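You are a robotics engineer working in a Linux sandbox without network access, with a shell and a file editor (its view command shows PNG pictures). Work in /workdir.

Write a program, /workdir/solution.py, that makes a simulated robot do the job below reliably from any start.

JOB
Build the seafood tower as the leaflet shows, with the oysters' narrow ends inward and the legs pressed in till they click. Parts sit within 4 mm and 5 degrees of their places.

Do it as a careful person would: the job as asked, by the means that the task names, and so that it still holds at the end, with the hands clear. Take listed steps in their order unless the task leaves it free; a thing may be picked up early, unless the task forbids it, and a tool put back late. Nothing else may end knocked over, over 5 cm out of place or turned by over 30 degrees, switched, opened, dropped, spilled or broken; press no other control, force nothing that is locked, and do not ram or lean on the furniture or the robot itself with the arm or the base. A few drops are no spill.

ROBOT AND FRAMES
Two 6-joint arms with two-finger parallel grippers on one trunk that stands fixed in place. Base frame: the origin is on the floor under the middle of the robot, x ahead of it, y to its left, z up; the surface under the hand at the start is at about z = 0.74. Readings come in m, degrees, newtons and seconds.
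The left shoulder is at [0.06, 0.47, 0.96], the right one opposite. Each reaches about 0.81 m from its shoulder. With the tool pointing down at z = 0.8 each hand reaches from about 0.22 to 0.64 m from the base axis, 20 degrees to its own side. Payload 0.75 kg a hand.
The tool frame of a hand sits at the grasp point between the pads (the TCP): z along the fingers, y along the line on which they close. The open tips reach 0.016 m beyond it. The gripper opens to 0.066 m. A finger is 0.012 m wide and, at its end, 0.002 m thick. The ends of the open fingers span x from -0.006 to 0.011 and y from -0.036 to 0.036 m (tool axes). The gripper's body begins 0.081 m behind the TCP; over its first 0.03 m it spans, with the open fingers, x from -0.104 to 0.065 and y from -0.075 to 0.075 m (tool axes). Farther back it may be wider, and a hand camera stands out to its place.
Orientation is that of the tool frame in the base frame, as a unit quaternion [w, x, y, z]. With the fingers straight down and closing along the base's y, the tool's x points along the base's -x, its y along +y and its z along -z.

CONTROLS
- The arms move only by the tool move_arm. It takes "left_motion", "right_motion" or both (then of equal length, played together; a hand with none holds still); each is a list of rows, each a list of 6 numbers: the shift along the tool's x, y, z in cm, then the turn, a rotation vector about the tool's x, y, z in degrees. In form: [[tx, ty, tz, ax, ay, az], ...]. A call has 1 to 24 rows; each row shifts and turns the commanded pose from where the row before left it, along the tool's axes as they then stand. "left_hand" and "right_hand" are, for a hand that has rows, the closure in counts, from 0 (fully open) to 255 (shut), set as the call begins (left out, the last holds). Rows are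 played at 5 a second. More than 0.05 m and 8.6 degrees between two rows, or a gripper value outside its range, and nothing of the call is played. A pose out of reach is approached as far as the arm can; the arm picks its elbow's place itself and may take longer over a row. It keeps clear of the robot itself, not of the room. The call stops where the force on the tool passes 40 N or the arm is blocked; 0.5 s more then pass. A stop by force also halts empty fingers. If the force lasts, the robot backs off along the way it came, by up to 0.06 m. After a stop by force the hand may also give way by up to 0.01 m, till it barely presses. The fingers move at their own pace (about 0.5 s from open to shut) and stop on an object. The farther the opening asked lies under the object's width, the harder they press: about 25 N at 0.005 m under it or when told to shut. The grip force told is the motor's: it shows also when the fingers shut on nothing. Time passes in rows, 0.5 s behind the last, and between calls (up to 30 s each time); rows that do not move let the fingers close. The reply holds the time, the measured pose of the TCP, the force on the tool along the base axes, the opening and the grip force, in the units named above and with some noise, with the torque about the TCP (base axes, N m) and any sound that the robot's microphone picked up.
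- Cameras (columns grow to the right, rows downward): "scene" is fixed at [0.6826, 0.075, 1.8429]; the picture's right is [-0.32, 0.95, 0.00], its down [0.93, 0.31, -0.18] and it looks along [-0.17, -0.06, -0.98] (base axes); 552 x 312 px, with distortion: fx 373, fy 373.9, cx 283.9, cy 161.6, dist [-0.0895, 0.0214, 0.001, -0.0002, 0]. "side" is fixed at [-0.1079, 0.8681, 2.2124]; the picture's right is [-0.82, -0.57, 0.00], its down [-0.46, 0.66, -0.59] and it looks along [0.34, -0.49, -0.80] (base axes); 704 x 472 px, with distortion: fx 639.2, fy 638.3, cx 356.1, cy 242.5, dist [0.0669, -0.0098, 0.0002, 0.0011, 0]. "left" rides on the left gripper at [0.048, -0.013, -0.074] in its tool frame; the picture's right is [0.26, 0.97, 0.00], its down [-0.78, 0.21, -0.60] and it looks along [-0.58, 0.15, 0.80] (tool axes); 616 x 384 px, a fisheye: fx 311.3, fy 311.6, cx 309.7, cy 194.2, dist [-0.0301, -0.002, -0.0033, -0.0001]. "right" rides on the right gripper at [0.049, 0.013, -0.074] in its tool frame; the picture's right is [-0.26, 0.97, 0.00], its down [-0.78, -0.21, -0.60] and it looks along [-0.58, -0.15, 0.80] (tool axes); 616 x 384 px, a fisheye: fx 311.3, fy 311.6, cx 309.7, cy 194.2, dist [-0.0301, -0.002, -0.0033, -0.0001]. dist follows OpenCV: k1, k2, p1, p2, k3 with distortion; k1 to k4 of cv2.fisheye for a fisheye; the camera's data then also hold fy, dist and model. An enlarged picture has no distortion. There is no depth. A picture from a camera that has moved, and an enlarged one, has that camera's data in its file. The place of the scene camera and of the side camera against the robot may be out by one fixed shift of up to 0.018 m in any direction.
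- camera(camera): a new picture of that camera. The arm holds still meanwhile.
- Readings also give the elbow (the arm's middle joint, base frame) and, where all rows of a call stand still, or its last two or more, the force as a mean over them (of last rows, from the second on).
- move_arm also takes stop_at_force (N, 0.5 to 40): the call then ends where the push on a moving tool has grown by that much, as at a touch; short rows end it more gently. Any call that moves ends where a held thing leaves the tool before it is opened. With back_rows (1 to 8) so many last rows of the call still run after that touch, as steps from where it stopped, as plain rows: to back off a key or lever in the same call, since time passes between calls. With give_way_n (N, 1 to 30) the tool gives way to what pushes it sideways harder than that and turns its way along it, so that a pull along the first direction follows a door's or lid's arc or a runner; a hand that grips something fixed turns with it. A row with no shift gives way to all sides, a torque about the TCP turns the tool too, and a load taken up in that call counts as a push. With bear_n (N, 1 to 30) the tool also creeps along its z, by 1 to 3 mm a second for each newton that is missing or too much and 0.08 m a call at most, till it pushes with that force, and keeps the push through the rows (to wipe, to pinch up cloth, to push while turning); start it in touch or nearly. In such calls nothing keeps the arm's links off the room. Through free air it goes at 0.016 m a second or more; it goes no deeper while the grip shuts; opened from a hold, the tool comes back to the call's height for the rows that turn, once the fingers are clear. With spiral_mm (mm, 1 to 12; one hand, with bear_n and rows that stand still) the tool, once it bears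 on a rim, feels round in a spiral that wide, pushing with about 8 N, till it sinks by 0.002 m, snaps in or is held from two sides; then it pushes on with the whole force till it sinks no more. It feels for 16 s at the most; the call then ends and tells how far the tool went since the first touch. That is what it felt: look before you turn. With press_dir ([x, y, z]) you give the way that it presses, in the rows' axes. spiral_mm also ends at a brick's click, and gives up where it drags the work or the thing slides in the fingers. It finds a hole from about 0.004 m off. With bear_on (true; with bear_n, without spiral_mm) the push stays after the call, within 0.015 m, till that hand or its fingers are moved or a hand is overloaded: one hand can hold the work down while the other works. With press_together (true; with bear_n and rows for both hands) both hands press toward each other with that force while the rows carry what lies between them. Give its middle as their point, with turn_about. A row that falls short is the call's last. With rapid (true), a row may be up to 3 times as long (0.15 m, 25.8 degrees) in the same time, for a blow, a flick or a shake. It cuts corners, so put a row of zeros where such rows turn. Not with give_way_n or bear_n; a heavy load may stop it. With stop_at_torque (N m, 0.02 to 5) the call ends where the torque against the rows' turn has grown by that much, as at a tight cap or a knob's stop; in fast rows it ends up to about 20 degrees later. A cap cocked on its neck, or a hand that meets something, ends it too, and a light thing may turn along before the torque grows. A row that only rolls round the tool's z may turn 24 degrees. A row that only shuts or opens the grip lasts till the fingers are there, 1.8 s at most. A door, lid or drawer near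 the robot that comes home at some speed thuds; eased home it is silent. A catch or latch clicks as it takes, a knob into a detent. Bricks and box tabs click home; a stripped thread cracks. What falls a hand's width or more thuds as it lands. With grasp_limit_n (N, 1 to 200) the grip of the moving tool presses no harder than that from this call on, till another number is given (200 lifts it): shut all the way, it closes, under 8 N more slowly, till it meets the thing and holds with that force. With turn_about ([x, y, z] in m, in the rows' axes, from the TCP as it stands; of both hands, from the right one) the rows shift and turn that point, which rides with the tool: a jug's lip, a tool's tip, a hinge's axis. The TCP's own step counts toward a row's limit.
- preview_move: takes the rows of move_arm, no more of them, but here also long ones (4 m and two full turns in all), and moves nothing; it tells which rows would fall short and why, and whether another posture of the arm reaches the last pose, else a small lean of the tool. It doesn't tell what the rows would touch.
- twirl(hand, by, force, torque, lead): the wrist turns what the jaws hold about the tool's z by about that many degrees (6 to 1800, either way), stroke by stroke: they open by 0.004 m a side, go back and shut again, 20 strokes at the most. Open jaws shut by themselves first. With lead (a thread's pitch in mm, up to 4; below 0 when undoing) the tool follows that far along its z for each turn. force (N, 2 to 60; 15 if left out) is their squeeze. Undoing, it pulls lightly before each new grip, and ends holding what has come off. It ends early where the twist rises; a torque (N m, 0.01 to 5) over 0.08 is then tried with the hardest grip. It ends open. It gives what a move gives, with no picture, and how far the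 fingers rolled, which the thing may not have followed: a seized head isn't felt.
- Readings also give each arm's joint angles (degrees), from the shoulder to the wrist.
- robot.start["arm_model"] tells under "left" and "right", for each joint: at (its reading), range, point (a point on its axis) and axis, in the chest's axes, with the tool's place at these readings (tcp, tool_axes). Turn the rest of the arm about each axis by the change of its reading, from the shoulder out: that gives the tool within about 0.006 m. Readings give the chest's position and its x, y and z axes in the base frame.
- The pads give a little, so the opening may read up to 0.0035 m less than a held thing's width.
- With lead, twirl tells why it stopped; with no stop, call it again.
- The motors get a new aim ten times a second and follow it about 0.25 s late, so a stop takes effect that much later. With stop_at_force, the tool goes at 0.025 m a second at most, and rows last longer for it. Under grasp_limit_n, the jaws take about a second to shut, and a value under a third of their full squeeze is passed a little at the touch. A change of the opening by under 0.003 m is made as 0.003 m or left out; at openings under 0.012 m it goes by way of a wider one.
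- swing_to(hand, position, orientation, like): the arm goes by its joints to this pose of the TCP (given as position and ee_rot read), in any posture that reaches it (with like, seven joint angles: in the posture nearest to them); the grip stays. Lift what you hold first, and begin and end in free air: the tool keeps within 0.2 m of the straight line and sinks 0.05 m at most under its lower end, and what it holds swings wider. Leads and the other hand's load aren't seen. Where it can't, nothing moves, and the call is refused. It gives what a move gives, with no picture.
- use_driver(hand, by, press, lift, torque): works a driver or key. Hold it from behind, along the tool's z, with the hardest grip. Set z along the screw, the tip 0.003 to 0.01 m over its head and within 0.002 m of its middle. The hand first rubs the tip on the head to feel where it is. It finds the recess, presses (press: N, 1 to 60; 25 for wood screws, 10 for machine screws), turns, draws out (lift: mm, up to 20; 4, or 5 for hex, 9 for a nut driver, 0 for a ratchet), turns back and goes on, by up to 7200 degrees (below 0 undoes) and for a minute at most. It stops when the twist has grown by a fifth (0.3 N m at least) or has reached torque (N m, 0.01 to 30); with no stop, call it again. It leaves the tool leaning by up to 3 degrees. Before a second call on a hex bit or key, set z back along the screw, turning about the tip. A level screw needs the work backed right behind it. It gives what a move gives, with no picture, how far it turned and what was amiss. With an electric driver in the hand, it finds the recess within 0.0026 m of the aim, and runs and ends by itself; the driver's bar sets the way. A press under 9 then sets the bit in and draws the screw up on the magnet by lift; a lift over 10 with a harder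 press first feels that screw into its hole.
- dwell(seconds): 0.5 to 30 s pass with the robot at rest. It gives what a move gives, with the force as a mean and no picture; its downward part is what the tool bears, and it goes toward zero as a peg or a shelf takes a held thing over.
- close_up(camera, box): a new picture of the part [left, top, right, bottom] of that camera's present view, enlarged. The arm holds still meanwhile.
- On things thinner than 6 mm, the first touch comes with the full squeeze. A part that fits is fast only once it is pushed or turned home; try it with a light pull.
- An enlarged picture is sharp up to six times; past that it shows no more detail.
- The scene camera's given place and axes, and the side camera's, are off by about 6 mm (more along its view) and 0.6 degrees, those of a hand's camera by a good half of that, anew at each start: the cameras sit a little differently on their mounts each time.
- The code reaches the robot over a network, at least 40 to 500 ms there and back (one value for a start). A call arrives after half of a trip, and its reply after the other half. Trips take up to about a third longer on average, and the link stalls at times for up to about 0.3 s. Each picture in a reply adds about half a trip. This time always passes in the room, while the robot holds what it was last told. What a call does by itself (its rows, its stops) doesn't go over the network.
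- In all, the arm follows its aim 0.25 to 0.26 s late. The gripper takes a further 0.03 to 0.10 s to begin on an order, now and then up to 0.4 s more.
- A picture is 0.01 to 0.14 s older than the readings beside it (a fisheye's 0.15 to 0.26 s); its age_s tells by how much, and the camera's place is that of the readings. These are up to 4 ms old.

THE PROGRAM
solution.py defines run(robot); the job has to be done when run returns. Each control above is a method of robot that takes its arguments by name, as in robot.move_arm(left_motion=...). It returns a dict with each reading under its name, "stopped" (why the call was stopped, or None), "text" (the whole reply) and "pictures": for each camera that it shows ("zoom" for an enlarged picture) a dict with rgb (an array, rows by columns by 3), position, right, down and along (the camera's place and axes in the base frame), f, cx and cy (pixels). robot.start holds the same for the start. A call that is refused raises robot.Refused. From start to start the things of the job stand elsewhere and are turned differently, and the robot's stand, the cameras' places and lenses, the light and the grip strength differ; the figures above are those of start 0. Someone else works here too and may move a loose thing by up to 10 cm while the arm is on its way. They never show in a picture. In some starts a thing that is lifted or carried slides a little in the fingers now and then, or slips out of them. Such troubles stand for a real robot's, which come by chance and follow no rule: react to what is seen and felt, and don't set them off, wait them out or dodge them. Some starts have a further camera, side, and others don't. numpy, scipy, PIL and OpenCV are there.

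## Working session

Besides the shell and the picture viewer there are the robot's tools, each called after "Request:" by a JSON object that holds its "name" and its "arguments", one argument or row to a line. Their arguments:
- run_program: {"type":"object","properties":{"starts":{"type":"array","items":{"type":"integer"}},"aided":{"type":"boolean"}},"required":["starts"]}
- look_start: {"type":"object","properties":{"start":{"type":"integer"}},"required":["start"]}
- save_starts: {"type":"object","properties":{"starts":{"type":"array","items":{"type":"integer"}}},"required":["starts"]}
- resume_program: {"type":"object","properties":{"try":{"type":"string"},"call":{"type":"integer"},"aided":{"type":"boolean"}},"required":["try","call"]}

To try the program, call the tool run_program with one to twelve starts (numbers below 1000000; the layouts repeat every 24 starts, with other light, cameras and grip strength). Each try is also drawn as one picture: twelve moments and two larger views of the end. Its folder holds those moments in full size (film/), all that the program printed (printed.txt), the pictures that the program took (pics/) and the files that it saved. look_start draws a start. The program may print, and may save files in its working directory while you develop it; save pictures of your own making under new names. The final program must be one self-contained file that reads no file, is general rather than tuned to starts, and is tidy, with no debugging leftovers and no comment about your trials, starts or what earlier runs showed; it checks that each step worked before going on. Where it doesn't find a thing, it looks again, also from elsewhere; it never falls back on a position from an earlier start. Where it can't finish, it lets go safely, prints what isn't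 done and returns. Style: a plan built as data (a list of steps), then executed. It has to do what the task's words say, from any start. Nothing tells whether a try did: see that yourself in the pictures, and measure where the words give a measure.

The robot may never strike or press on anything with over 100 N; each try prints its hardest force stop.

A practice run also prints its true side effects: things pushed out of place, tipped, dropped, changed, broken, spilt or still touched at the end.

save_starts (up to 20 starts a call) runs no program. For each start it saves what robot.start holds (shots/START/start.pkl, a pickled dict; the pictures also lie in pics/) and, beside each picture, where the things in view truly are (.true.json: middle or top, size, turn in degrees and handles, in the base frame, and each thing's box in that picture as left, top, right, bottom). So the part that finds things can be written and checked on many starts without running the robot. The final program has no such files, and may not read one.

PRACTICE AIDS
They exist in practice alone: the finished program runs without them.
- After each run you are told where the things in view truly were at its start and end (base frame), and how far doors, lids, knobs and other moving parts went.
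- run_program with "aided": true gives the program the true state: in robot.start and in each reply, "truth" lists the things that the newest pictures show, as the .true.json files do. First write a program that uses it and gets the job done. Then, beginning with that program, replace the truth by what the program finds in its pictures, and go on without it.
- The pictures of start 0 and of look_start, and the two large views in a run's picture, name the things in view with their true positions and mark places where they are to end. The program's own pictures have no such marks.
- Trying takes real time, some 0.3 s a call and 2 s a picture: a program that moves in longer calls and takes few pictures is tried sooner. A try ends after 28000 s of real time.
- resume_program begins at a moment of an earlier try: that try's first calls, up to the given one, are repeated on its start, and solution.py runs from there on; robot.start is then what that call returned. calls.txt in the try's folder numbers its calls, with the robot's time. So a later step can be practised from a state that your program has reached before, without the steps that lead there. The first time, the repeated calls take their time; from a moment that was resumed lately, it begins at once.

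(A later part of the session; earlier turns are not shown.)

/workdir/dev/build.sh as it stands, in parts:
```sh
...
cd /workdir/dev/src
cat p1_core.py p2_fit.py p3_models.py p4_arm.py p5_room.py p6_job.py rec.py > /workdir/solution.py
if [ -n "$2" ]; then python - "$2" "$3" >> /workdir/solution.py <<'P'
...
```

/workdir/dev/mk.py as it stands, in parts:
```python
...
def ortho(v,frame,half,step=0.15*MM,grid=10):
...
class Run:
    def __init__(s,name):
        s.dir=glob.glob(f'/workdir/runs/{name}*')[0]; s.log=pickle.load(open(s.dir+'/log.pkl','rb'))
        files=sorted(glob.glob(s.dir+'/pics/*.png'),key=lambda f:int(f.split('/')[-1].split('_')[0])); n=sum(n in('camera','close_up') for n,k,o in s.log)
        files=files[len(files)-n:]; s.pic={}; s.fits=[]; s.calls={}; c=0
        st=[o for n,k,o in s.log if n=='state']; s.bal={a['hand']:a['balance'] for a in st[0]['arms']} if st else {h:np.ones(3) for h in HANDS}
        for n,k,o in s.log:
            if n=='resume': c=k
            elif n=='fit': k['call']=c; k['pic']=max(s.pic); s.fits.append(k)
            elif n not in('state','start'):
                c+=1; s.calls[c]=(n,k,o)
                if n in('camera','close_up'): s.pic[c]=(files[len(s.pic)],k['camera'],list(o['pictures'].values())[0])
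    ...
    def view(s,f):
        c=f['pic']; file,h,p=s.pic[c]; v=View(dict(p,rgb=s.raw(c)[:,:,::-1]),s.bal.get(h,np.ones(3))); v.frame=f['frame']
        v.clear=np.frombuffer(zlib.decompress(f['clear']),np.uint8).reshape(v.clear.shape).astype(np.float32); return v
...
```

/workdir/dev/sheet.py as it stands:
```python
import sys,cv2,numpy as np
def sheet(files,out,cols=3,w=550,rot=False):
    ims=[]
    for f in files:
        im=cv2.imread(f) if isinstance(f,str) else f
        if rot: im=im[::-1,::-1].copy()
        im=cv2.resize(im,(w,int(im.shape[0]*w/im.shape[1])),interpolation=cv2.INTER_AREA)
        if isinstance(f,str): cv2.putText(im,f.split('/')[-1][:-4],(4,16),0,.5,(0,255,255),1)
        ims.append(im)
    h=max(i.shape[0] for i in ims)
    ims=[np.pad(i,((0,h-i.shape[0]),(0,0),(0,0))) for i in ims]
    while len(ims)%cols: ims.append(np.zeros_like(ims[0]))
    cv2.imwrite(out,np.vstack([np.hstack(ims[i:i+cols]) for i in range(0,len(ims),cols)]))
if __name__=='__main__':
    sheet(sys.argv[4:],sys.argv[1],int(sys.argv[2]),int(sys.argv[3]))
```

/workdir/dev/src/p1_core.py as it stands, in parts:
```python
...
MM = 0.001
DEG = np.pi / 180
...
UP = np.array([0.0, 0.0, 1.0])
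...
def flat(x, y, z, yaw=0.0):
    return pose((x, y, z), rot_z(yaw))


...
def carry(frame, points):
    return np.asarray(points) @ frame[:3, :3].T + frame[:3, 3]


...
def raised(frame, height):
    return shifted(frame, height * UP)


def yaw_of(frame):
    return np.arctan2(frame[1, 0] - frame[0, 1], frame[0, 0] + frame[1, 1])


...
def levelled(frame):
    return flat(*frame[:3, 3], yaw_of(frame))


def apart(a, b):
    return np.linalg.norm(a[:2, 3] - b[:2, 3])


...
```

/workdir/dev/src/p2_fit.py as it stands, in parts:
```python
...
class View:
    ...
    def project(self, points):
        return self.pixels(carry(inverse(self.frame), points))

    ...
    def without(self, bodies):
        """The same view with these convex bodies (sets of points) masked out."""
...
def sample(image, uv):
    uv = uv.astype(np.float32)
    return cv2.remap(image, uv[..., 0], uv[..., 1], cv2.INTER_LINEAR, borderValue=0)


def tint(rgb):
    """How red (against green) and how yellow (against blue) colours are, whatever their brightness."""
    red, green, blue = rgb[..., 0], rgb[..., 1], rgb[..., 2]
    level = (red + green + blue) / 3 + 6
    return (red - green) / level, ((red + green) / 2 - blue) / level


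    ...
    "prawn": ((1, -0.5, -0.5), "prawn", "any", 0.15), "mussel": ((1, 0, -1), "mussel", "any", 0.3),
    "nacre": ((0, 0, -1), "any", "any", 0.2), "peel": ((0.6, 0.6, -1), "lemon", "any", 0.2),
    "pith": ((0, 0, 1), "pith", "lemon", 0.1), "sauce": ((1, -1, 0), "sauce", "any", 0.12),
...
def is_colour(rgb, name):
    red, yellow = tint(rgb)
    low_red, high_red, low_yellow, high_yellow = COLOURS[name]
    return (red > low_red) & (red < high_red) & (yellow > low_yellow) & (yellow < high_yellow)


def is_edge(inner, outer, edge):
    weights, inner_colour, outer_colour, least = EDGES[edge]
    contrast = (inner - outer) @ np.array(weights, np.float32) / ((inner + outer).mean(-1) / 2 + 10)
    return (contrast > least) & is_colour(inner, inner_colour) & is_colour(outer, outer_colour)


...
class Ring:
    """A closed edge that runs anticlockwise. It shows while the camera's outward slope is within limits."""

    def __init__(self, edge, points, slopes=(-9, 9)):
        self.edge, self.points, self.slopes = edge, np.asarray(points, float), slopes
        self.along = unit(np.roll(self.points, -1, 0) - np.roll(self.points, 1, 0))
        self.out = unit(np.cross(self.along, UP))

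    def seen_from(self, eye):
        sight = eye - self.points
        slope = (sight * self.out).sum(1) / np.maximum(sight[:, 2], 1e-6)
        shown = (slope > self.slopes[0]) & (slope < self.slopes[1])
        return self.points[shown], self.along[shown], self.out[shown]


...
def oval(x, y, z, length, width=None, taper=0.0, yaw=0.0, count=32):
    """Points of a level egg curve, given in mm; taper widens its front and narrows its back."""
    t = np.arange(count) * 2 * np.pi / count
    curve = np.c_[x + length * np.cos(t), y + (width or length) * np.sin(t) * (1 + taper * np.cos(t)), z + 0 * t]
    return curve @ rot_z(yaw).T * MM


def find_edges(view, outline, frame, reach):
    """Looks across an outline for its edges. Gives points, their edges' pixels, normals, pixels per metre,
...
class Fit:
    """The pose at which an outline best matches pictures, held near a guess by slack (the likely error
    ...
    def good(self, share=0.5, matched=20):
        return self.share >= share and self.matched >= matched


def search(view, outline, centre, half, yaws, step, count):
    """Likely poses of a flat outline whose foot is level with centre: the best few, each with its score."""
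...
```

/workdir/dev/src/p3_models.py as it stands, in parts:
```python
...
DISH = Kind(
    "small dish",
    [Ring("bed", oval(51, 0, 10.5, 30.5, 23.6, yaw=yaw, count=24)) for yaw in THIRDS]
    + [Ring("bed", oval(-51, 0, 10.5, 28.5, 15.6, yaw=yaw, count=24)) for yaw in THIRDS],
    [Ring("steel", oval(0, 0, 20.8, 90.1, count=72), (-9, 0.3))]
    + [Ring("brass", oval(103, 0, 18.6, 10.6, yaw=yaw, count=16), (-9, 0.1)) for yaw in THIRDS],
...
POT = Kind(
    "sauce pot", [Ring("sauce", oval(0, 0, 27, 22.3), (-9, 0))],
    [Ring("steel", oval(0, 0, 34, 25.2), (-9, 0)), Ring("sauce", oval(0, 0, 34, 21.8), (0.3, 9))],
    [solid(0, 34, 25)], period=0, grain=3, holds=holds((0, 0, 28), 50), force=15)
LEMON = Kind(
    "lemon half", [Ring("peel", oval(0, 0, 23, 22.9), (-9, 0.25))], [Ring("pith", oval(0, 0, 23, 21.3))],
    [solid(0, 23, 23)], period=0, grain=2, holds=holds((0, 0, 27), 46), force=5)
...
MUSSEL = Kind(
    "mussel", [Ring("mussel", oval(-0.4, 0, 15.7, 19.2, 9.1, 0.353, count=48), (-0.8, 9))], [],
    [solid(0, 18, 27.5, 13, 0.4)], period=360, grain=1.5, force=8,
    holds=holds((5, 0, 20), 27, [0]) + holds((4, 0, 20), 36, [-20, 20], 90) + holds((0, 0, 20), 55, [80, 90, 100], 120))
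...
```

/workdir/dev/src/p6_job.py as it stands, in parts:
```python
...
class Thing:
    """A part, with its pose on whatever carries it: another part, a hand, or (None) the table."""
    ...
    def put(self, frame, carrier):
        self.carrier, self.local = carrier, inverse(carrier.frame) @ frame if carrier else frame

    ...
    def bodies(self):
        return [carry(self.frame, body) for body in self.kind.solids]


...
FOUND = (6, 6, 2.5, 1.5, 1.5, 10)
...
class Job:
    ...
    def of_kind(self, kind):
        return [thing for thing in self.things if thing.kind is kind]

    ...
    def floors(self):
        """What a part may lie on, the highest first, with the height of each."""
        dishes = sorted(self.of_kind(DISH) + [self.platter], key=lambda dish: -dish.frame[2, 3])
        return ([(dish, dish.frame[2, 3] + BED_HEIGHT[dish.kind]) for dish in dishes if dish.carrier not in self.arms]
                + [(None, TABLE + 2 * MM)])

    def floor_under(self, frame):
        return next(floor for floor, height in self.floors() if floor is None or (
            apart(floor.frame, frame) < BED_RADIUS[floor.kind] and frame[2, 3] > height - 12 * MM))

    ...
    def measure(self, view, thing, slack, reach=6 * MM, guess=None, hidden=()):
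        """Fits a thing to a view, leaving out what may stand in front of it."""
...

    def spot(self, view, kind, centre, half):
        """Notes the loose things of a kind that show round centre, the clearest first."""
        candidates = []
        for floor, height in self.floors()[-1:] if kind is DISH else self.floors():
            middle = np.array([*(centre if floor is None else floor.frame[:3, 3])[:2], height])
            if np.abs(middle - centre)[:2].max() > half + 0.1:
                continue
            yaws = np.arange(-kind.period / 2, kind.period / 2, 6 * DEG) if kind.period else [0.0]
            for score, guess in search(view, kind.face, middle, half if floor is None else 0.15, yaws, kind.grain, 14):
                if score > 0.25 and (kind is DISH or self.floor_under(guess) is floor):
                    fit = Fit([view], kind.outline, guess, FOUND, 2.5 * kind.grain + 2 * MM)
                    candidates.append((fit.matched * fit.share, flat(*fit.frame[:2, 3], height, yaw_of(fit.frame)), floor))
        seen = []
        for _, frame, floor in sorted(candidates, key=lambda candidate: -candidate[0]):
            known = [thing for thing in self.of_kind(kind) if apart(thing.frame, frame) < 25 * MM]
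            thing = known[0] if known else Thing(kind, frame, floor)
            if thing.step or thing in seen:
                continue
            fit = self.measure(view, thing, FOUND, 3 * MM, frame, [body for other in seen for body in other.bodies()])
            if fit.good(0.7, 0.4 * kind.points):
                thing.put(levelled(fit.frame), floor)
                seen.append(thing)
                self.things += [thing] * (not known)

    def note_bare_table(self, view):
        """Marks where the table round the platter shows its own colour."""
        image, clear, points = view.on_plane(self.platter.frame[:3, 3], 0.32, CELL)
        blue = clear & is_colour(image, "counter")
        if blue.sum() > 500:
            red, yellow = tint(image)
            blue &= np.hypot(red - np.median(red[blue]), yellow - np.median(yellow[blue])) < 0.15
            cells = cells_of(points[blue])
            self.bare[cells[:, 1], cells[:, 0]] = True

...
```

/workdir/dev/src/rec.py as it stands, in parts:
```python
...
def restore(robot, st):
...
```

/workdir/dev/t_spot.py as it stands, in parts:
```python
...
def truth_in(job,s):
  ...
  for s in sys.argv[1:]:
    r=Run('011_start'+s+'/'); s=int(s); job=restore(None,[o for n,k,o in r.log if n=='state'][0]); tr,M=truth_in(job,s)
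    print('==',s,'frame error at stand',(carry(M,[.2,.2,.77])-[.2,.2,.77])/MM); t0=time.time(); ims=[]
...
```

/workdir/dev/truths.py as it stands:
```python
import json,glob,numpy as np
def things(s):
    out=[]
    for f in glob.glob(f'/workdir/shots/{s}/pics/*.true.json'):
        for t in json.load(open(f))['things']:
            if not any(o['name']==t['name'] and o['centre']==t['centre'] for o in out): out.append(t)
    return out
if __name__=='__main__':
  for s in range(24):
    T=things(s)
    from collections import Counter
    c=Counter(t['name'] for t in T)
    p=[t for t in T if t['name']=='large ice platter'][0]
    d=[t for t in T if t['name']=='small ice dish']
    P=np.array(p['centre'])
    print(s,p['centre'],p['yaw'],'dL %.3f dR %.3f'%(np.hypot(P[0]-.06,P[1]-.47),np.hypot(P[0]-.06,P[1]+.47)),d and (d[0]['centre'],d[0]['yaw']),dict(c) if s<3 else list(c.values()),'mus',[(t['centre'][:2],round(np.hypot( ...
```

```bash
cd /workdir/dev; sed -i "s#s.dir=glob.glob(f'/workdir/runs/{name}\*')\[0\]#s.dir=(glob.glob(f'/workdir/runs/{name}')+glob.glob(f'/workdir/runs/{name}*'))[0]#" mk.py; sed -i "s#'011_start'+s+'/'#'011_start'+s#" t_spot.py; OMP_NUM_THREADS=1 python t_spot.py 9 0 1 13 20 21 22 16
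```

```text
== 9 frame error at stand [ 7.2 -5.   0. ]
0 new oy oy oy oy oy pr | 1 new pr pr mu mu mu | 2 new | 3 new | 4 new sm sa le | 5 new le | 6 new le | 7 new | 
 lacking ['leg', 'lemon half', 'oyster'] 15.6
   oys [ 2.  0. -2.  0.]   oys [ 3.  0. -2.  0.]   oys [ 4. -1. -2.  1.]   oys [ 2. -1. -2.  0.]   oys [ 3. -0. -2.  0.]   pra [ 3.  0. -1. -0.]   pra ('?', array([ 84., 247.,   3.]))   pra [ 3.  1. -2.  1.]   mus ('?', array([150., 259.,   2.]))   mus ('?', array([104.,   8.,  20.]))   mus [ 4. -0. -2.  4.]   sma [-0.  0.  1.  0.]   sau [ 2. -1. -2. -0.]   lem [-0. -1.  3. -0.]   leg ('?', array([ -27., -437.,    1.]))   leg ('?', array([  45., -445.,    1.]))
== 0 frame error at stand [8.98 8.96 0.  ]
0 new oy oy oy oy oy pr pr mu mu | 1 new pr mu mu | 2 new | 3 new | 4 new sm le le | 5 new le le | 6 new le | 7 new | 
 lacking ['sauce pot', 'lemon half', 'oyster'] 15.3
   oys [-3.  2. -1. -1.]   oys [-2.  2. -2. -1.]   oys [-4.  4. -2. -1.]   oys [-2.  1. -2. -0.]   oys [-3.  4. -3. -0.]   pra ('?', array([ 18., 239.,   2.]))   pra [-2.  4. -2. -1.]   mus ('?', array([ 87., 248.,   3.]))   mus [-2.  3. -1.  1.]   pra [-1.  4. -1. -1.]   mus ('?', array([99.,  8., 20.]))   mus [-6.  2.  2.  2.]   sma [-3. -0.  1. -0.]   lem [-2. -1.  3. -0.]   lem [-2. -1.  2.  0.]   leg ('?', array([ -71., -441.,    1.]))   leg ('?', array([   3., -450.,    2.]))   leg ('?', array([  77., -460.,    2.]))
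== 1 frame error at stand [29.61 21.21  0.  ]
0 new oy oy oy oy oy mu | 1 new oy pr pr | 2 new | 3 new | 4 new sm le le sa le mu | 5 new | 6 new le | 7 new | 
 lacking ['lemon half', 'prawn', 'mussel'] 14.5
   oys [-1. -1. -0.  1.]   oys [-1. -1. -1.  1.]   oys [-1. -2.  0.  0.]   oys [ 1. -2. -2.  1.]   oys [ 0. -2. -0.  0.]   mus ('?', array([104.,  -1.,  20.]))   oys [-1. -2. -0.  0.]   pra [-2.  0. -1.  1.]   pra [-1. -2. -1.  1.]   sma [0. 0. 1. 0.]   leg ('?', array([ 116., -451.,    2.]))   leg ('?', array([  43., -443.,    1.]))   sau [ 3. -1. -2. -0.]   lem [ 1. -2. -1. -0.]   mus ('?', array([-60., -90.,  20.]))   leg ('?', array([ -31., -434.,    1.]))
== 13 frame error at stand [-6.48 -6.95  0.  ]
0 new oy oy oy oy pr mu mu | 1 new oy pr pr mu mu | 2 new | 3 new | 4 new sm le le le le le | 5 new sa | 6 new le | 7 new | 
 lacking ['oyster'] 14.2
   oys [-1. -0. -1.  0.]   oys [-1. -0. -1.  0.]   oys [-1.  0. -2.  0.]   oys [-2.  1. -2. -1.]   pra [ 0.  0. -1.  0.]   mus ('?', array([83., 62., 20.]))   mus ('?', array([166., 289.,   4.]))   oys [-2.  0. -0.  1.]   pra ('?', array([100., 247.,   3.]))   pra [ 0.  1. -1. -1.]   mus [-6. -0.  2.  3.]   mus [-6. -1.  2. -3.]   sma [-6.  0. -0.  0.]   leg ('?', array([  81., -427.,    3.]))   leg ('?', array([ 154., -428.,    2.]))   lem [-5. -0.  2. -0.]   lem [-5. -0.  2.  0.]   lem [-6.  1. -1. -0.]   sau [-6. -3. -3.  0.]   leg ('?', array([   7., -426.,    2.]))
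== 20 frame error at stand [3.5  4.84 0.  ]
0 new oy oy oy oy oy pr pr mu mu | 1 new pr mu mu | 2 new | 3 new | 4 new sm le sa le le | 5 new le | 6 new le | 7 new | 
 lacking ['lemon half', 'oyster'] 15.5
   oys [-3.  3. -2.  1.]   oys [-3.  3. -2. -2.]   oys [-1.  1. -1. -0.]   oys [-1.  2. -2.  0.]   oys [-3.  4. -2.  1.]   pra ('?', array([ 15., 250.,   2.]))   pra [-1.  3. -1. -1.]   mus ('?', array([ 84., 314.,   3.]))   mus ('?', array([97.,  9., 20.]))   pra [-0.  4. -1. -1.]   mus [-4.  3.  3. -3.]   mus [-1.  2. -1.  1.]   sma [-0. -0.  1.  0.]   leg ('?', array([  80., -428.,    2.]))   sau [ 2. -1. -2. -0.]   lem [ 1. -0.  3. -0.]   lem [ 2. -1. -1. -0.]   leg ('?', array([ -70., -427.,    1.]))   leg ('?', array([   6., -427.,    2.]))
== 21 frame error at stand [26.22  0.62  0.  ]
0 new oy oy oy oy oy pr pr mu mu | 1 new oy pr mu mu | 2 new | 3 new | 4 new sm sa le le | 5 new le | 6 new le le | 7 new | 
 lacking ['lemon half'] 10.1
   oys [ 0.  0. -2. -0.]   oys [ 1.  0. -2. -0.]   oys [ 0.  1. -1. -0.]   oys [-0.  0. -2. -1.]   oys [ 0.  0. -2. -0.]   pra [ 1.  1. -1. -1.]   pra ('?', array([ 75., 233.,   2.]))   mus ('?', array([140., 228.,   2.]))   mus [-0.  0. -1. -1.]   oys [ 1.  1. -2. -0.]   pra [ 1.  1. -2. -0.]   mus ('?', array([98.,  1., 20.]))   mus [-4. -3.  2.  0.]   sma [-1. -0.  2. -0.]   sau [ 0. -1. -2. -0.]   lem [-0.  0.  3. -0.]   lem [ 0.  0.  3. -0.]   leg ('?', array([ -39., -430.,    2.]))   leg ('?', array([  36., -437.,    3.]))   leg ('?', array([ 112., -441.,    2.]))
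== 22 frame error at stand [-8.29  4.37  0.  ]
0 new oy oy oy oy oy oy pr pr mu mu | 1 new pr mu mu | 2 new | 3 new | 4 new sm le sa le | 5 new le | 6 new le | 7 new | 
 lacking ['lemon half'] 9.0
   oys [-4.  0. -1.  0.]   oys [-4.  1. -1.  1.]   oys [-4.  1. -1. -0.]   oys [-3. -0. -2.  0.]   oys [-4.  0. -2.  1.]   oys [-3.  0. -2.  1.]   pra [-3.  3. -1.  1.]   pra ('?', array([ 28., 238.,   2.]))   mus [-2.  3. -1.  3.]   mus ('?', array([186., 322.,   2.]))   pra [-4.  4. -1. -1.]   mus [-3.  3. -1.  2.]   mus ('?', array([100.,   3.,  20.]))   sma [-1.  0.  1.  0.]   leg ('?', array([  91., -431.,    3.]))   sau [ 1. -1. -2.  0.]   lem [ 1. -1.  2.  0.]   leg ('?', array([ -57., -431.,    2.]))   leg ('?', array([  15., -433.,    4.]))
== 16 frame error at stand [-8.34  1.41  0.  ]
0 new oy oy oy oy oy oy pr pr mu | 1 new pr mu mu | 2 new | 3 new | 4 new sm le | 5 new le | 6 new le le | 7 new | 
 lacking ['sauce pot', 'lemon half'] 9.0
   oys [-5. -2. -1.  1.]   oys [-5. -1. -1.  1.]   oys [-7. -0. -1.  1.]   oys [-6. -1. -1.  2.]   oys [-4. -2. -2. -2.]   oys [-4. -2. -2.  1.]   pra [-5.  2. -1. -0.]   pra ('?', array([ 31., 236.,   3.]))   mus [-3.  2. -1. -4.]   pra [-5.  3. -1. -0.]   mus ('?', array([100.,   9.,  20.]))   mus ('?', array([ 87., 246.,   2.]))   sma [-0. -0.  0.  0.]   lem [-1. -0. -1.  0.]   leg ('?', array([ -57., -424.,    1.]))   leg ('?', array([  91., -429.,    2.]))   leg ('?', array([  18., -426.,    1.]))
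```

View /workdir/viz/spot9.png

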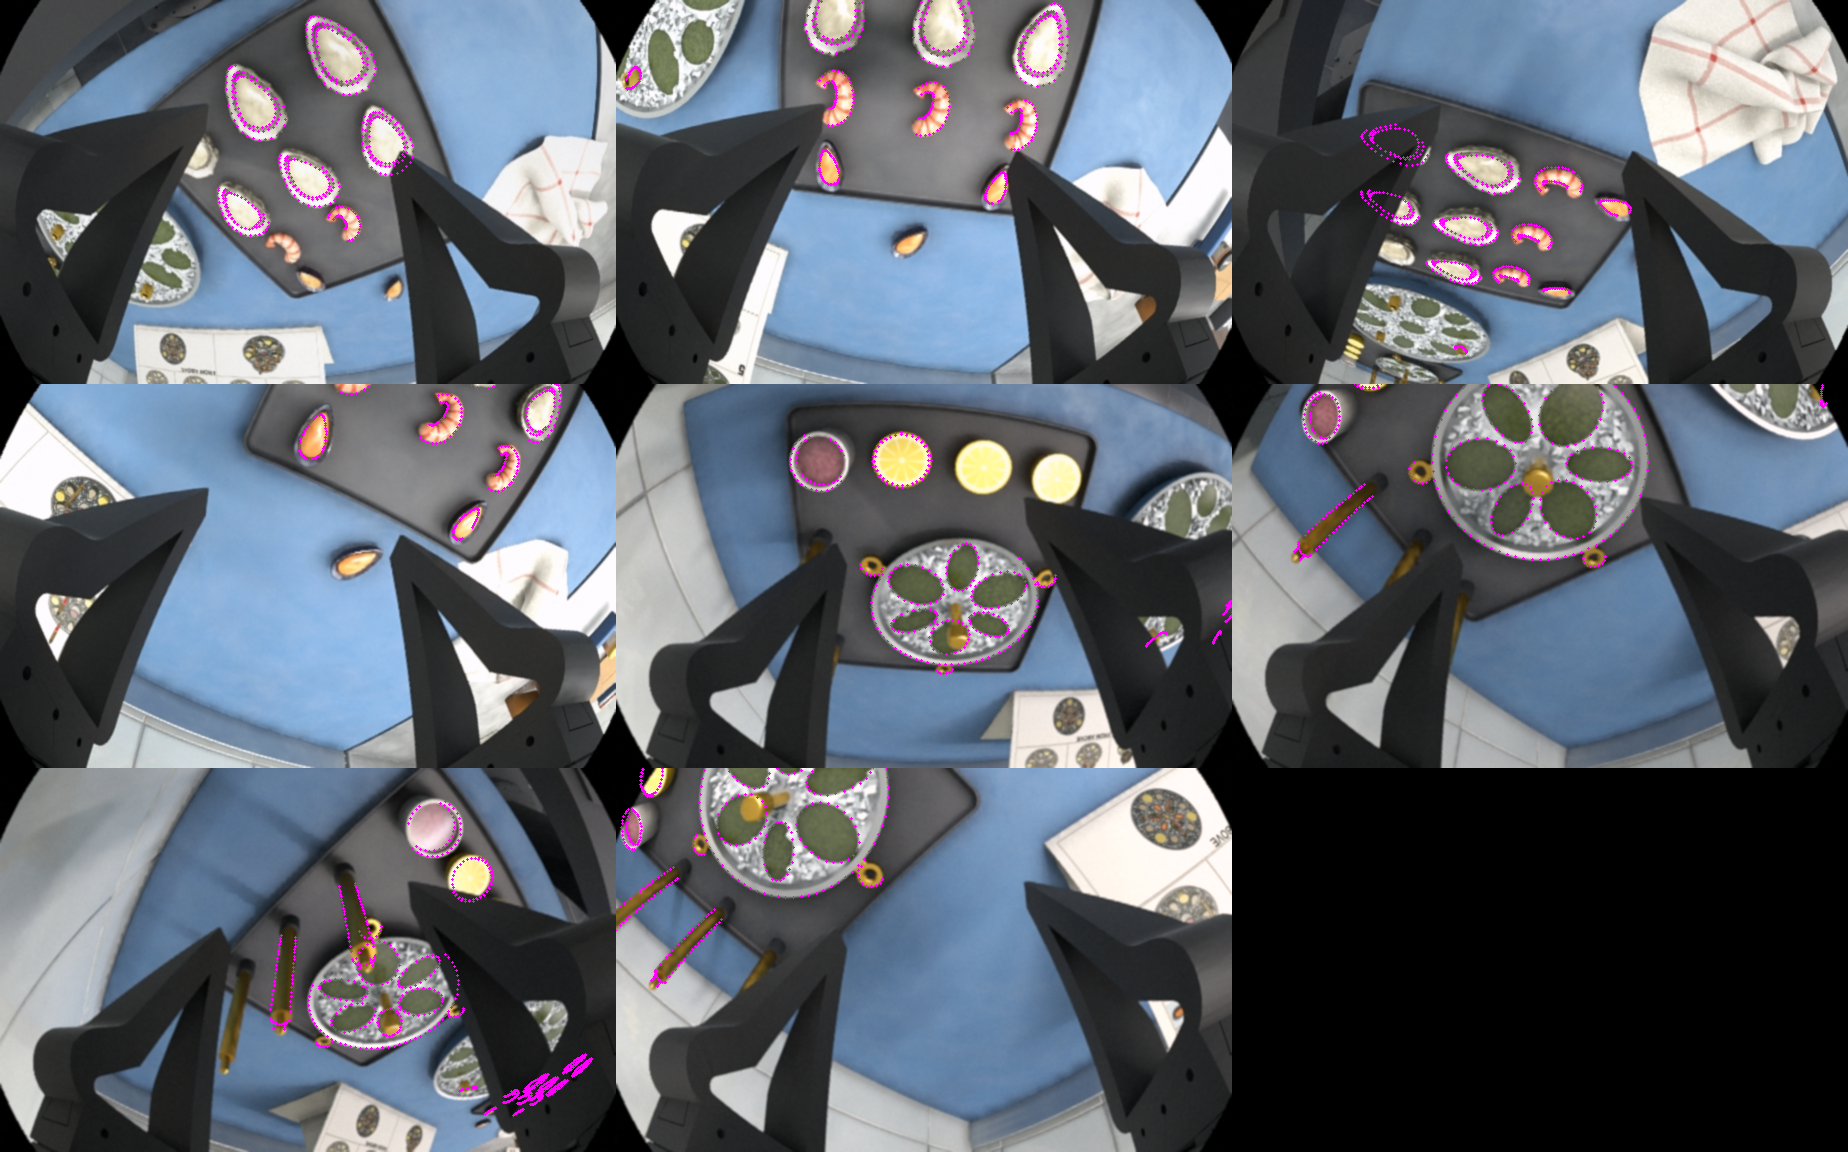

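```bash
cd /workdir/dev; cat > t_lem.py <<'E'
from t_spot import *
ims=[]
for s in (9,0,1,13,20,21,22,16):
    r=Run(f'011_start{s}'); job=restore(None,[o for n,k,o in r.log if n=='state'][0]); tr,M=truth_in(job,s)
    f=[f for f in r.fits if 'point' in f][4]; v=r.view(f)
    for k,F in tr:
        if k in (LEMON,POT):
            fit=Fit([v],k.outline,F,FOUND,6*MM); G=fit.frame
            a=ortho(v,raised(G,.023 if k is LEMON else .027),.032,.3*MM,0)
            sc=search(v,k.face,F[:3,3]*[1,1,0]+.742*UP,.03,[0.],k.grain,1)[0][0]
            sh=[f"{len(find_edges(v,[pc],G,1.3*MM)[0])}" for pc in k.outline]
            cv2.putText(a,f'{s} {fit.share:.2f} {fit.matched} s{sc:.2f}',(3,12),0,.45,(0,255,0),1); cv2.putText(a,' '.join(sh)+f' z{(G[2,3]-F[2,3])*1000:.1f}',(3,208),0,.45,(0,255,0),1); ims.append(a)
cv2.imwrite('/workdir/viz/lem.png',np.vstack([np.hstack(ims[i:i+8]+[0*ims[0]]*(8-len(ims[i:i+8]))) for i in range(0,len(ims),8)]))
E
OMP_NUM_THREADS=1 python t_lem.py; python - <<'E'
import sys; sys.path.insert(0,'/workdir/dev')
from truths import things
for s in (9,0,1): print([(t['name'][:5],t['size']) for t in things(s)])
E
```

```text
[('large', [0.3, 0.3, 0.04]), ('oyste', [0.075, 0.045, 0.022]), ('oyste', [0.075, 0.045, 0.022]), ('oyste', [0.075, 0.045, 0.022]), ('oyste', [0.075, 0.045, 0.022]), ('oyste', [0.075, 0.045, 0.022]), ('oyste', [0.075, 0.045, 0.022]), ('lemon', [0.046, 0.046, 0.023]), ('lemon', [0.046, 0.046, 0.023]), ('lemon', [0.046, 0.046, 0.023]), ('sauce', [0.05, 0.05, 0.034]), ('small', [0.199, 0.204, 0.066]), ('prawn', [0.052, 0.034, 0.016]), ('musse', [0.055, 0.027, 0.018]), ('prawn', [0.052, 0.034, 0.016]), ('musse', [0.055, 0.027, 0.018])]
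[('large', [0.3, 0.3, 0.04]), ('oyste', [0.075, 0.045, 0.022]), ('oyste', [0.075, 0.045, 0.022]), ('oyste', [0.075, 0.045, 0.022]), ('oyste', [0.075, 0.045, 0.022]), ('oyste', [0.075, 0.045, 0.022]), ('oyste', [0.075, 0.045, 0.022]), ('lemon', [0.046, 0.046, 0.023]), ('lemon', [0.046, 0.046, 0.023]), ('lemon', [0.046, 0.046, 0.023]), ('sauce', [0.05, 0.05, 0.034]), ('small', [0.199, 0.204, 0.066]), ('prawn', [0.052, 0.034, 0.016]), ('musse', [0.055, 0.027, 0.018]), ('prawn', [0.052, 0.034, 0.016]), ('musse', [0.055, 0.027, 0.018])]
[('large', [0.3, 0.3, 0.04]), ('oyste', [0.075, 0.045, 0.022]), ('oyste', [0.075, 0.045, 0.022]), ('oyste', [0.075, 0.045, 0.022]), ('oyste', [0.075, 0.045, 0.022]), ('oyste', [0.075, 0.045, 0.022]), ('oyste', [0.075, 0.045, 0.022]), ('lemon', [0.046, 0.046, 0.023]), ('lemon', [0.046, 0.046, 0.023]), ('lemon', [0.046, 0.046, 0.023]), ('sauce', [0.05, 0.05, 0.034]), ('small', [0.199, 0.204, 0.066]), ('prawn', [0.052, 0.034, 0.016]), ('musse', [0.055, 0.027, 0.018]), ('prawn', [0.052, 0.034, 0.016]), ('musse', [0.055, 0.027, 0.018])]
```

View /workdir/viz/lem.png

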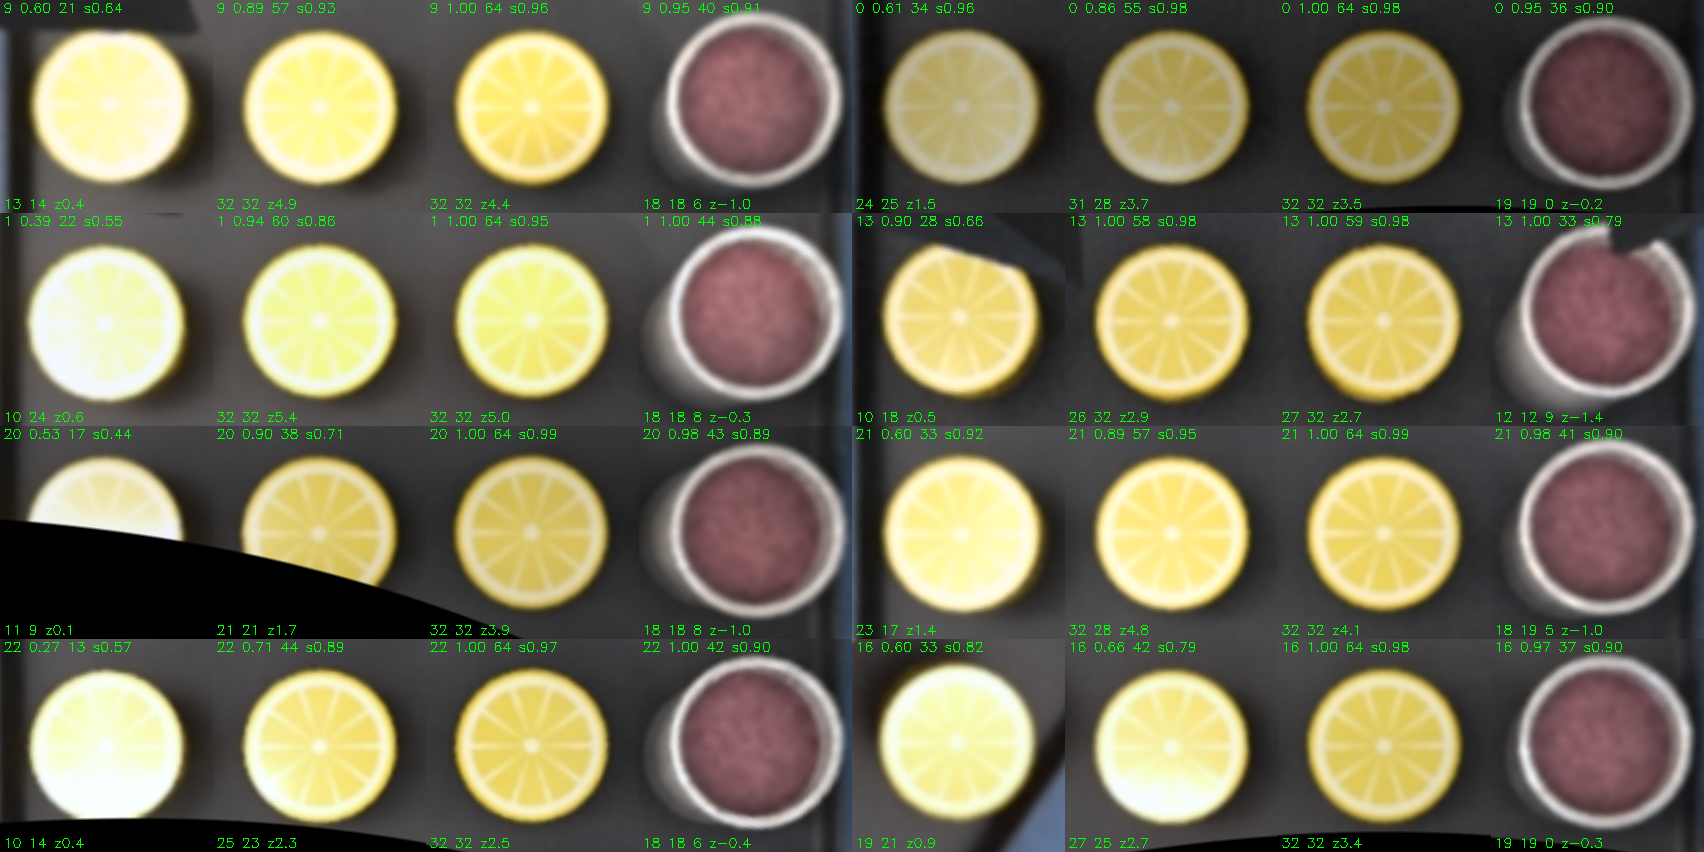

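```bash
cd /workdir/dev/src; python - <<'E'
import re
s=open('p2_fit.py').read()
s=s.replace('''"nacre": ((0, 0, -1), "any", "any", 0.2), "peel": ((0.6, 0.6, -1), "lemon", "any", 0.2),''','''"peel": ((0.55, 0.55, -0.8), "lemon", "any", 0.18),''')
s=s.replace('''    return (contrast > least) & is_colour(inner, inner_colour) & is_colour(outer, outer_colour)
''','''    glare = inner_colour == "lemon" and (inner.min(-1) > 170) & (outer.max(-1) < 0.6 * inner.min(-1))
    return (contrast > least) & (is_colour(inner, inner_colour) | glare) & is_colour(outer, outer_colour)
''')
s=s.replace('''    """A closed edge that runs anticlockwise. It shows while the camera's outward slope is within limits."""

    def __init__(self, edge, points, slopes=(-9, 9)):
        self.edge, self.points, self.slopes = edge, np.asarray(points, float), slopes''','''    """A closed edge that runs anticlockwise. It shows while the camera's outward slope is within limits,
    and no farther off than within."""

    def __init__(self, edge, points, slopes=(-9, 9), within=9):
        self.edge, self.points, self.slopes, self.within = edge, np.asarray(points, float), slopes, within''')
s=s.replace('''        shown = (slope > self.slopes[0]) & (slope < self.slopes[1])
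''','''        shown = (slope > self.slopes[0]) & (slope < self.slopes[1]) & (np.linalg.norm(eye) < self.within)
''')
open('p2_fit.py','w').write(s)
s=open('p3_models.py').read()
s=s.replace('''[Ring("peel", oval(0, 0, 23, 22.9), (-9, 0.25))], [Ring("pith", oval(0, 0, 23, 21.3))],''','''[Ring("peel", oval(0, 0, 23, 22.9, count=48), (-9, 0.25))],
    [Ring("pith", oval(0, 0, 23, 21.3), within=0.16)],''')
open('p3_models.py','w').write(s)
s=open('p6_job.py').read()
old=s[s.index('    def spot('):s.index('    def note_bare_table')]
new='''    def spot(self, view, kind, centre, half):
        """Notes the loose things of a kind that show round centre, the clearest first."""
        view = view.without([body for thing in self.things if thing.kind is not kind or thing.step
                             for body in thing.bodies() if np.ptp(body[:, 0]) < 0.1])
        candidates = []
        for floor, height in self.floors()[0 if self.surveyed and kind is not DISH else -1:]:
            middle = np.array([*(centre if floor is None else floor.frame[:3, 3])[:2], height])
            if np.abs(middle - centre)[:2].max() > half + 0.1:
                continue
            yaws = np.arange(-kind.period / 2, kind.period / 2, 6 * DEG) if kind.period else [0.0]
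            for score, guess in search(view, kind.face, middle, half if floor is None else 0.15, yaws, kind.grain, 14):
                if score > 0.25 and (kind is DISH or self.floor_under(raised(guess, 0.02 * (floor is None))) is floor):
                    fit = Fit([view], kind.outline, guess, FOUND, 2.5 * kind.grain + 2 * MM)
                    candidates.append((fit.matched * fit.share, flat(*fit.frame[:2, 3], height, yaw_of(fit.frame)), floor))
        seen = []
        for _, frame, floor in sorted(candidates, key=lambda candidate: -candidate[0]):
            known = [thing for thing in self.of_kind(kind) if apart(thing.frame, frame) < 25 * MM]
            thing = known[0] if known else Thing(kind, frame, floor)
            if thing.step or thing in seen:
                continue
            fit = self.measure(view, thing, FOUND, 3 * MM, frame, [body for other in seen for body in other.bodies()])
            if fit.good(0.7, 0.33 * kind.points):
                thing.put(levelled(fit.frame), floor)
                seen.append(thing)
                self.things += [thing] * (not known)

'''
s=s.replace(old,new)
open('p6_job.py','w').write(s)
E
cd ..; sed -i "s/job=restore(None,\[o for n,k,o in r.log if n=='state'\]\[0\]); tr,M/job=restore(None,[o for n,k,o in r.log if n=='state'][0]); job.surveyed=False; tr,M/" t_spot.py; OMP_NUM_THREADS=1 python t_spot.py 9 0 1 13 20 21 22 16 | cut -c1-900
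```

```text
== 9 frame error at stand [ 7.2 -5.   0. ]
0 new oy oy oy oy oy pr | 1 new pr pr mu mu | 2 new | 3 new | 4 new sm sa le le | 5 new le mu | 6 new le le | 7 new | 
 lacking ['lemon half', 'oyster'] 11.6
   oys [ 2.  0. -2.  0.]   oys [ 3.  0. -2.  0.]   oys [ 4. -1. -2.  1.]   oys [ 2. -1. -2.  0.]   oys [ 3. -0. -2.  0.]   pra [ 3.  0. -1. -0.]   pra ('?', array([ 84., 247.,   3.]))   pra [ 3.  1. -2.  1.]   mus ('?', array([148., 259.,   4.]))   mus [ 3. -0. -2.  3.]   sma [-0.  0.  1.  0.]   sau [ 2. -1. -2. -0.]   lem [-0. -1.  2. -0.]   lem [-0. -0.  3. -0.]   leg ('?', array([ -27., -437.,    1.]))   mus ('?', array([  51., -461.,    2.]))   leg ('?', array([  48., -444.,    2.]))   leg ('?', array([ 121., -450.,    2.]))
== 0 frame error at stand [8.98 8.96 0.  ]
0 new oy oy oy oy oy oy pr pr mu mu | 1 new pr mu | 2 new | 3 new | 4 new sm sa le le le | 5 new le le | 6 new le | 7 new | 
 lacking [] 6.2
   oys [-3.  2. -1. -1.]   oys [-2.  2. -2. -1.]   oys [-2.  2. -2. -1.]   oys [-2.  1. -2. -0.]   oys [-2.  2. -2.  0.]   oys [-3.  3. -2. -4.]   pra ('?', array([ 18., 239.,   2.]))   pra [-2.  4. -2. -1.]   mus ('?', array([ 87., 248.,   3.]))   mus [-2.  3. -1.  1.]   pra [-1.  4. -1. -1.]   mus [-6.  2.  2.  2.]   sma [-3. -0.  1. -0.]   sau [-2. -1. -2. -0.]   lem [-2. -1.  2.  0.]   lem [-2. -1.  2. -0.]   lem [-2. -0.  0. -0.]   leg ('?', array([ -71., -441.,    1.]))   leg ('?', array([   3., -450.,    2.]))   leg ('?', array([  77., -460.,    2.]))
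== 1 frame error at stand [29.61 21.21  0.  ]
0 new oy oy oy oy oy | 1 new oy pr pr pr | 2 new | 3 new | 4 new sm le le sa le le le | 5 new le | 6 new | 7 new | 
 lacking ['mussel'] 7.9
   oys [-1. -1. -0.  1.]   oys [-1. -1. -1.  1.]   oys [-1. -2.  0.  0.]   oys [ 1. -2. -2.  1.]   oys [ 0. -2. -0.  0.]   oys [-1. -2. -0.  0.]   pra [ 0.  1. -2.  3.]   pra [ 2. -2. -1.  0.]   pra ('?', array([ 94., 229.,   2.]))   sma [0. 0. 1. 0.]   leg ('?', array([ 118., -452.,    1.]))   leg ('?', array([  42., -443.,    2.]))   sau [ 3. -1. -2. -0.]   lem [ 1.  0.  3. -0.]   lem [ 0. -1.  2.  0.]   lem [ 1.  1. -1. -0.]   leg ('?', array([ -32., -437.,    1.]))
== 13 frame error at stand [-6.48 -6.95  0.  ]
0 new le oy oy oy pr mu | 1 new oy pr pr mu mu | 2 new | 3 new | 4 new sm le le sa le le | 5 new | 6 new le | 7 new | 
 lacking ['oyster'] 9.2
   lem ('?', array([-59., 323.,   2.]))   oys [-1. -0. -2.  0.]   oys [-1.  0. -2.  0.]   oys [-2.  1. -2. -1.]   pra [ 0.  0. -1.  0.]   mus ('?', array([166., 289.,   4.]))   oys [-2.  0. -0.  1.]   pra ('?', array([100., 247.,   3.]))   pra [ 0.  1. -1. -1.]   mus [-6. -0.  2.  3.]   mus [-6. -1.  2. -3.]   sma [-6.  0. -0.  0.]   leg ('?', array([  81., -427.,    3.]))   leg ('?', array([ 154., -428.,    2.]))   sau [-4. -1. -3.  0.]   lem [-5. -0.  1.  0.]   lem [-5. -0.  1. -0.]   leg ('?', array([   7., -426.,    2.]))
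== 20 frame error at stand [3.5  4.84 0.  ]
0 new oy oy oy oy oy pr pr pr mu | 1 new mu mu | 2 new | 3 new | 4 new sm le sa le le | 5 new le | 6 new le le | 7 new | 
 lacking ['oyster'] 9.4
   oys [-3.  3. -2.  1.]   oys [-3.  3. -2. -2.]   oys [-1.  1. -1. -0.]   oys [-1.  2. -2.  0.]   oys [-3.  4. -2.  1.]   pra ('?', array([ 15., 247.,   3.]))   pra [ 0.  1. -1.  1.]   pra [ 1.  2. -2.  5.]   mus ('?', array([ 84., 314.,   3.]))   mus [-4.  3.  3. -3.]   mus [-1.  2. -1.  1.]   sma [-0. -0.  1.  0.]   leg ('?', array([  80., -428.,    2.]))   sau [ 2. -1. -2. -0.]   lem [ 1.  1. -1. -0.]   lem [ 1.  1. -1. -0.]   leg ('?', array([ -70., -427.,    1.]))   leg ('?', array([   6., -427.,    2.]))   lem [ 1.  1. -1. -0.]
== 21 frame error at stand [26.22  0.62  0.  ]
0 new oy oy oy oy oy oy pr pr mu mu | 1 new pr mu | 2 new | 3 new | 4 new sm sa le le le | 5 new le | 6 new le le | 7 new | 
 lacking [] 5.7
   oys [ 0.  0. -2. -0.]   oys [ 1.  0. -2. -0.]   oys [ 0.  0. -2. -0.]   oys [-0.  0. -2. -1.]   oys [ 0.  0. -2. -0.]   oys [ 1. -0. -2.  0.]   pra [ 1.  1. -1. -1.]   pra ('?', array([ 75., 233.,   2.]))   mus ('?', array([140., 228.,   2.]))   mus [-0.  0. -1. -1.]   pra [ 1.  1. -2. -0.]   mus [-4. -3.  2.  0.]   sma [-1. -0.  2. -0.]   sau [ 0. -1. -2. -0.]   lem [-0.  0.  3.  0.]   lem [-0.  0.  2.  0.]   lem [ 1.  2. -1.  0.]   leg ('?', array([ -39., -430.,    2.]))   leg ('?', array([  36., -437.,    3.]))   leg ('?', array([ 112., -441.,    2.]))
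== 22 frame error at stand [-8.29  4.37  0.  ]
0 new oy oy oy oy oy oy pr pr mu mu mu | 1 new | 2 new pr | 3 new | 4 new sm le sa le le le | 5 new le | 6 new le | 7 new | 
 lacking [] 6.3
   oys [-4.  0. -1.  0.]   oys [-4.  1. -1.  1.]   oys [-4.  1. -1. -0.]   oys [-3. -0. -2.  0.]   oys [-4.  0. -2.  1.]   oys [-3.  0. -2.  1.]   pra [-5. -0. -2. -1.]   pra ('?', array([ 26., 233.,   2.]))   mus [-4.  1. -1.  2.]   mus ('?', array([183., 321.,   2.]))   mus ('?', array([  4., 403.,   2.]))   pra [ -3.   0.  -2. -15.]   sma [-1.  0.  1.  0.]   leg ('?', array([  91., -431.,    3.]))   sau [ 1. -1. -2.  0.]   lem [ 1. -1.  1. -0.]   lem [ 0. -1.  1. -0.]   lem [ 0. -0. -1. -0.]   leg ('?', array([ -57., -431.,    2.]))   leg ('?', array([  15., -433.,    4.]))
== 16 frame error at stand [-8.34  1.41  0.  ]
0 new oy oy oy oy oy oy pr pr mu | 1 new pr mu | 2 new | 3 new | 4 new sm sa le le le mu | 5 new le | 6 new le le | 7 new | 
 lacking [] 7.4
   oys [-5. -2. -1.  1.]   oys [-5. -1. -1.  1.]   oys [-7. -0. -1.  1.]   oys [-6. -1. -1.  2.]   oys [-4. -2. -2. -2.]   oys [-4. -2. -2.  1.]   pra [-5.  2. -1. -0.]   pra ('?', array([ 31., 236.,   3.]))   mus [-5. -0. -1.  2.]   pra [-5.  3. -1. -0.]   mus ('?', array([ 86., 242.,   2.]))   sma [-0. -0.  0.  0.]   sau [ 1. -2. -2.  0.]   lem [ 1. -2.  2.  0.]   lem [ 1. -2.  2. -0.]   lem [-0. -1. -1.  0.]   mus ('?', array([ 108., -435.,    2.]))   leg ('?', array([ -57., -424.,    2.]))   leg ('?', array([  18., -426.,    1.]))   leg ('?', array([  92., -429.,    2.]))
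```

```bash
cd /workdir/dev; cat > t_mus.py <<'E'
from t_spot import *
ims=[]
for s in (9,0,1,13,20,21,22,16):
    r=Run(f'011_start{s}'); job=restore(None,[o for n,k,o in r.log if n=='state'][0]); tr,M=truth_in(job,s)
    for vi in (1,3):
      f=[f for f in r.fits if 'point' in f][vi]; v=r.view(f)
      for k,F in tr:
        if k is MUSSEL:
            fit=Fit([v],k.outline,F,FOUND,6*MM); G=fit.frame
            a=ortho(v,raised(G,.016),.032,.3*MM,0)
            sc=search(v,k.face,F[:3,3]*[1,1,0]+.742*UP,.03,np.arange(60)*6*DEG,k.grain,1)[0][0]
            c=sample(v.image,v.project(carry(G,oval(0,0,16,12,5)))[None])[0]; t=tint(np.median(c,0))
            cv2.putText(a,f'{s} {fit.share:.2f} {fit.matched} s{sc:.2f}',(3,12),0,.45,(0,255,0),1); cv2.putText(a,f'{t[0]:.2f} {t[1]:.2f} z{(G[2,3]-F[2,3])*1000:.1f}',(3,208),0,.45,(0,255,0),1); ims.append(a)
cv2.imwrite('/workdir/viz/lem.png',np.vstack([np.hstack(ims[i:i+8]+[0*ims[0]]*(8-len(ims[i:i+8]))) for i in range(0,len(ims),8)]))
E
OMP_NUM_THREADS=1 python t_mus.py
```

```text
(no output)
```

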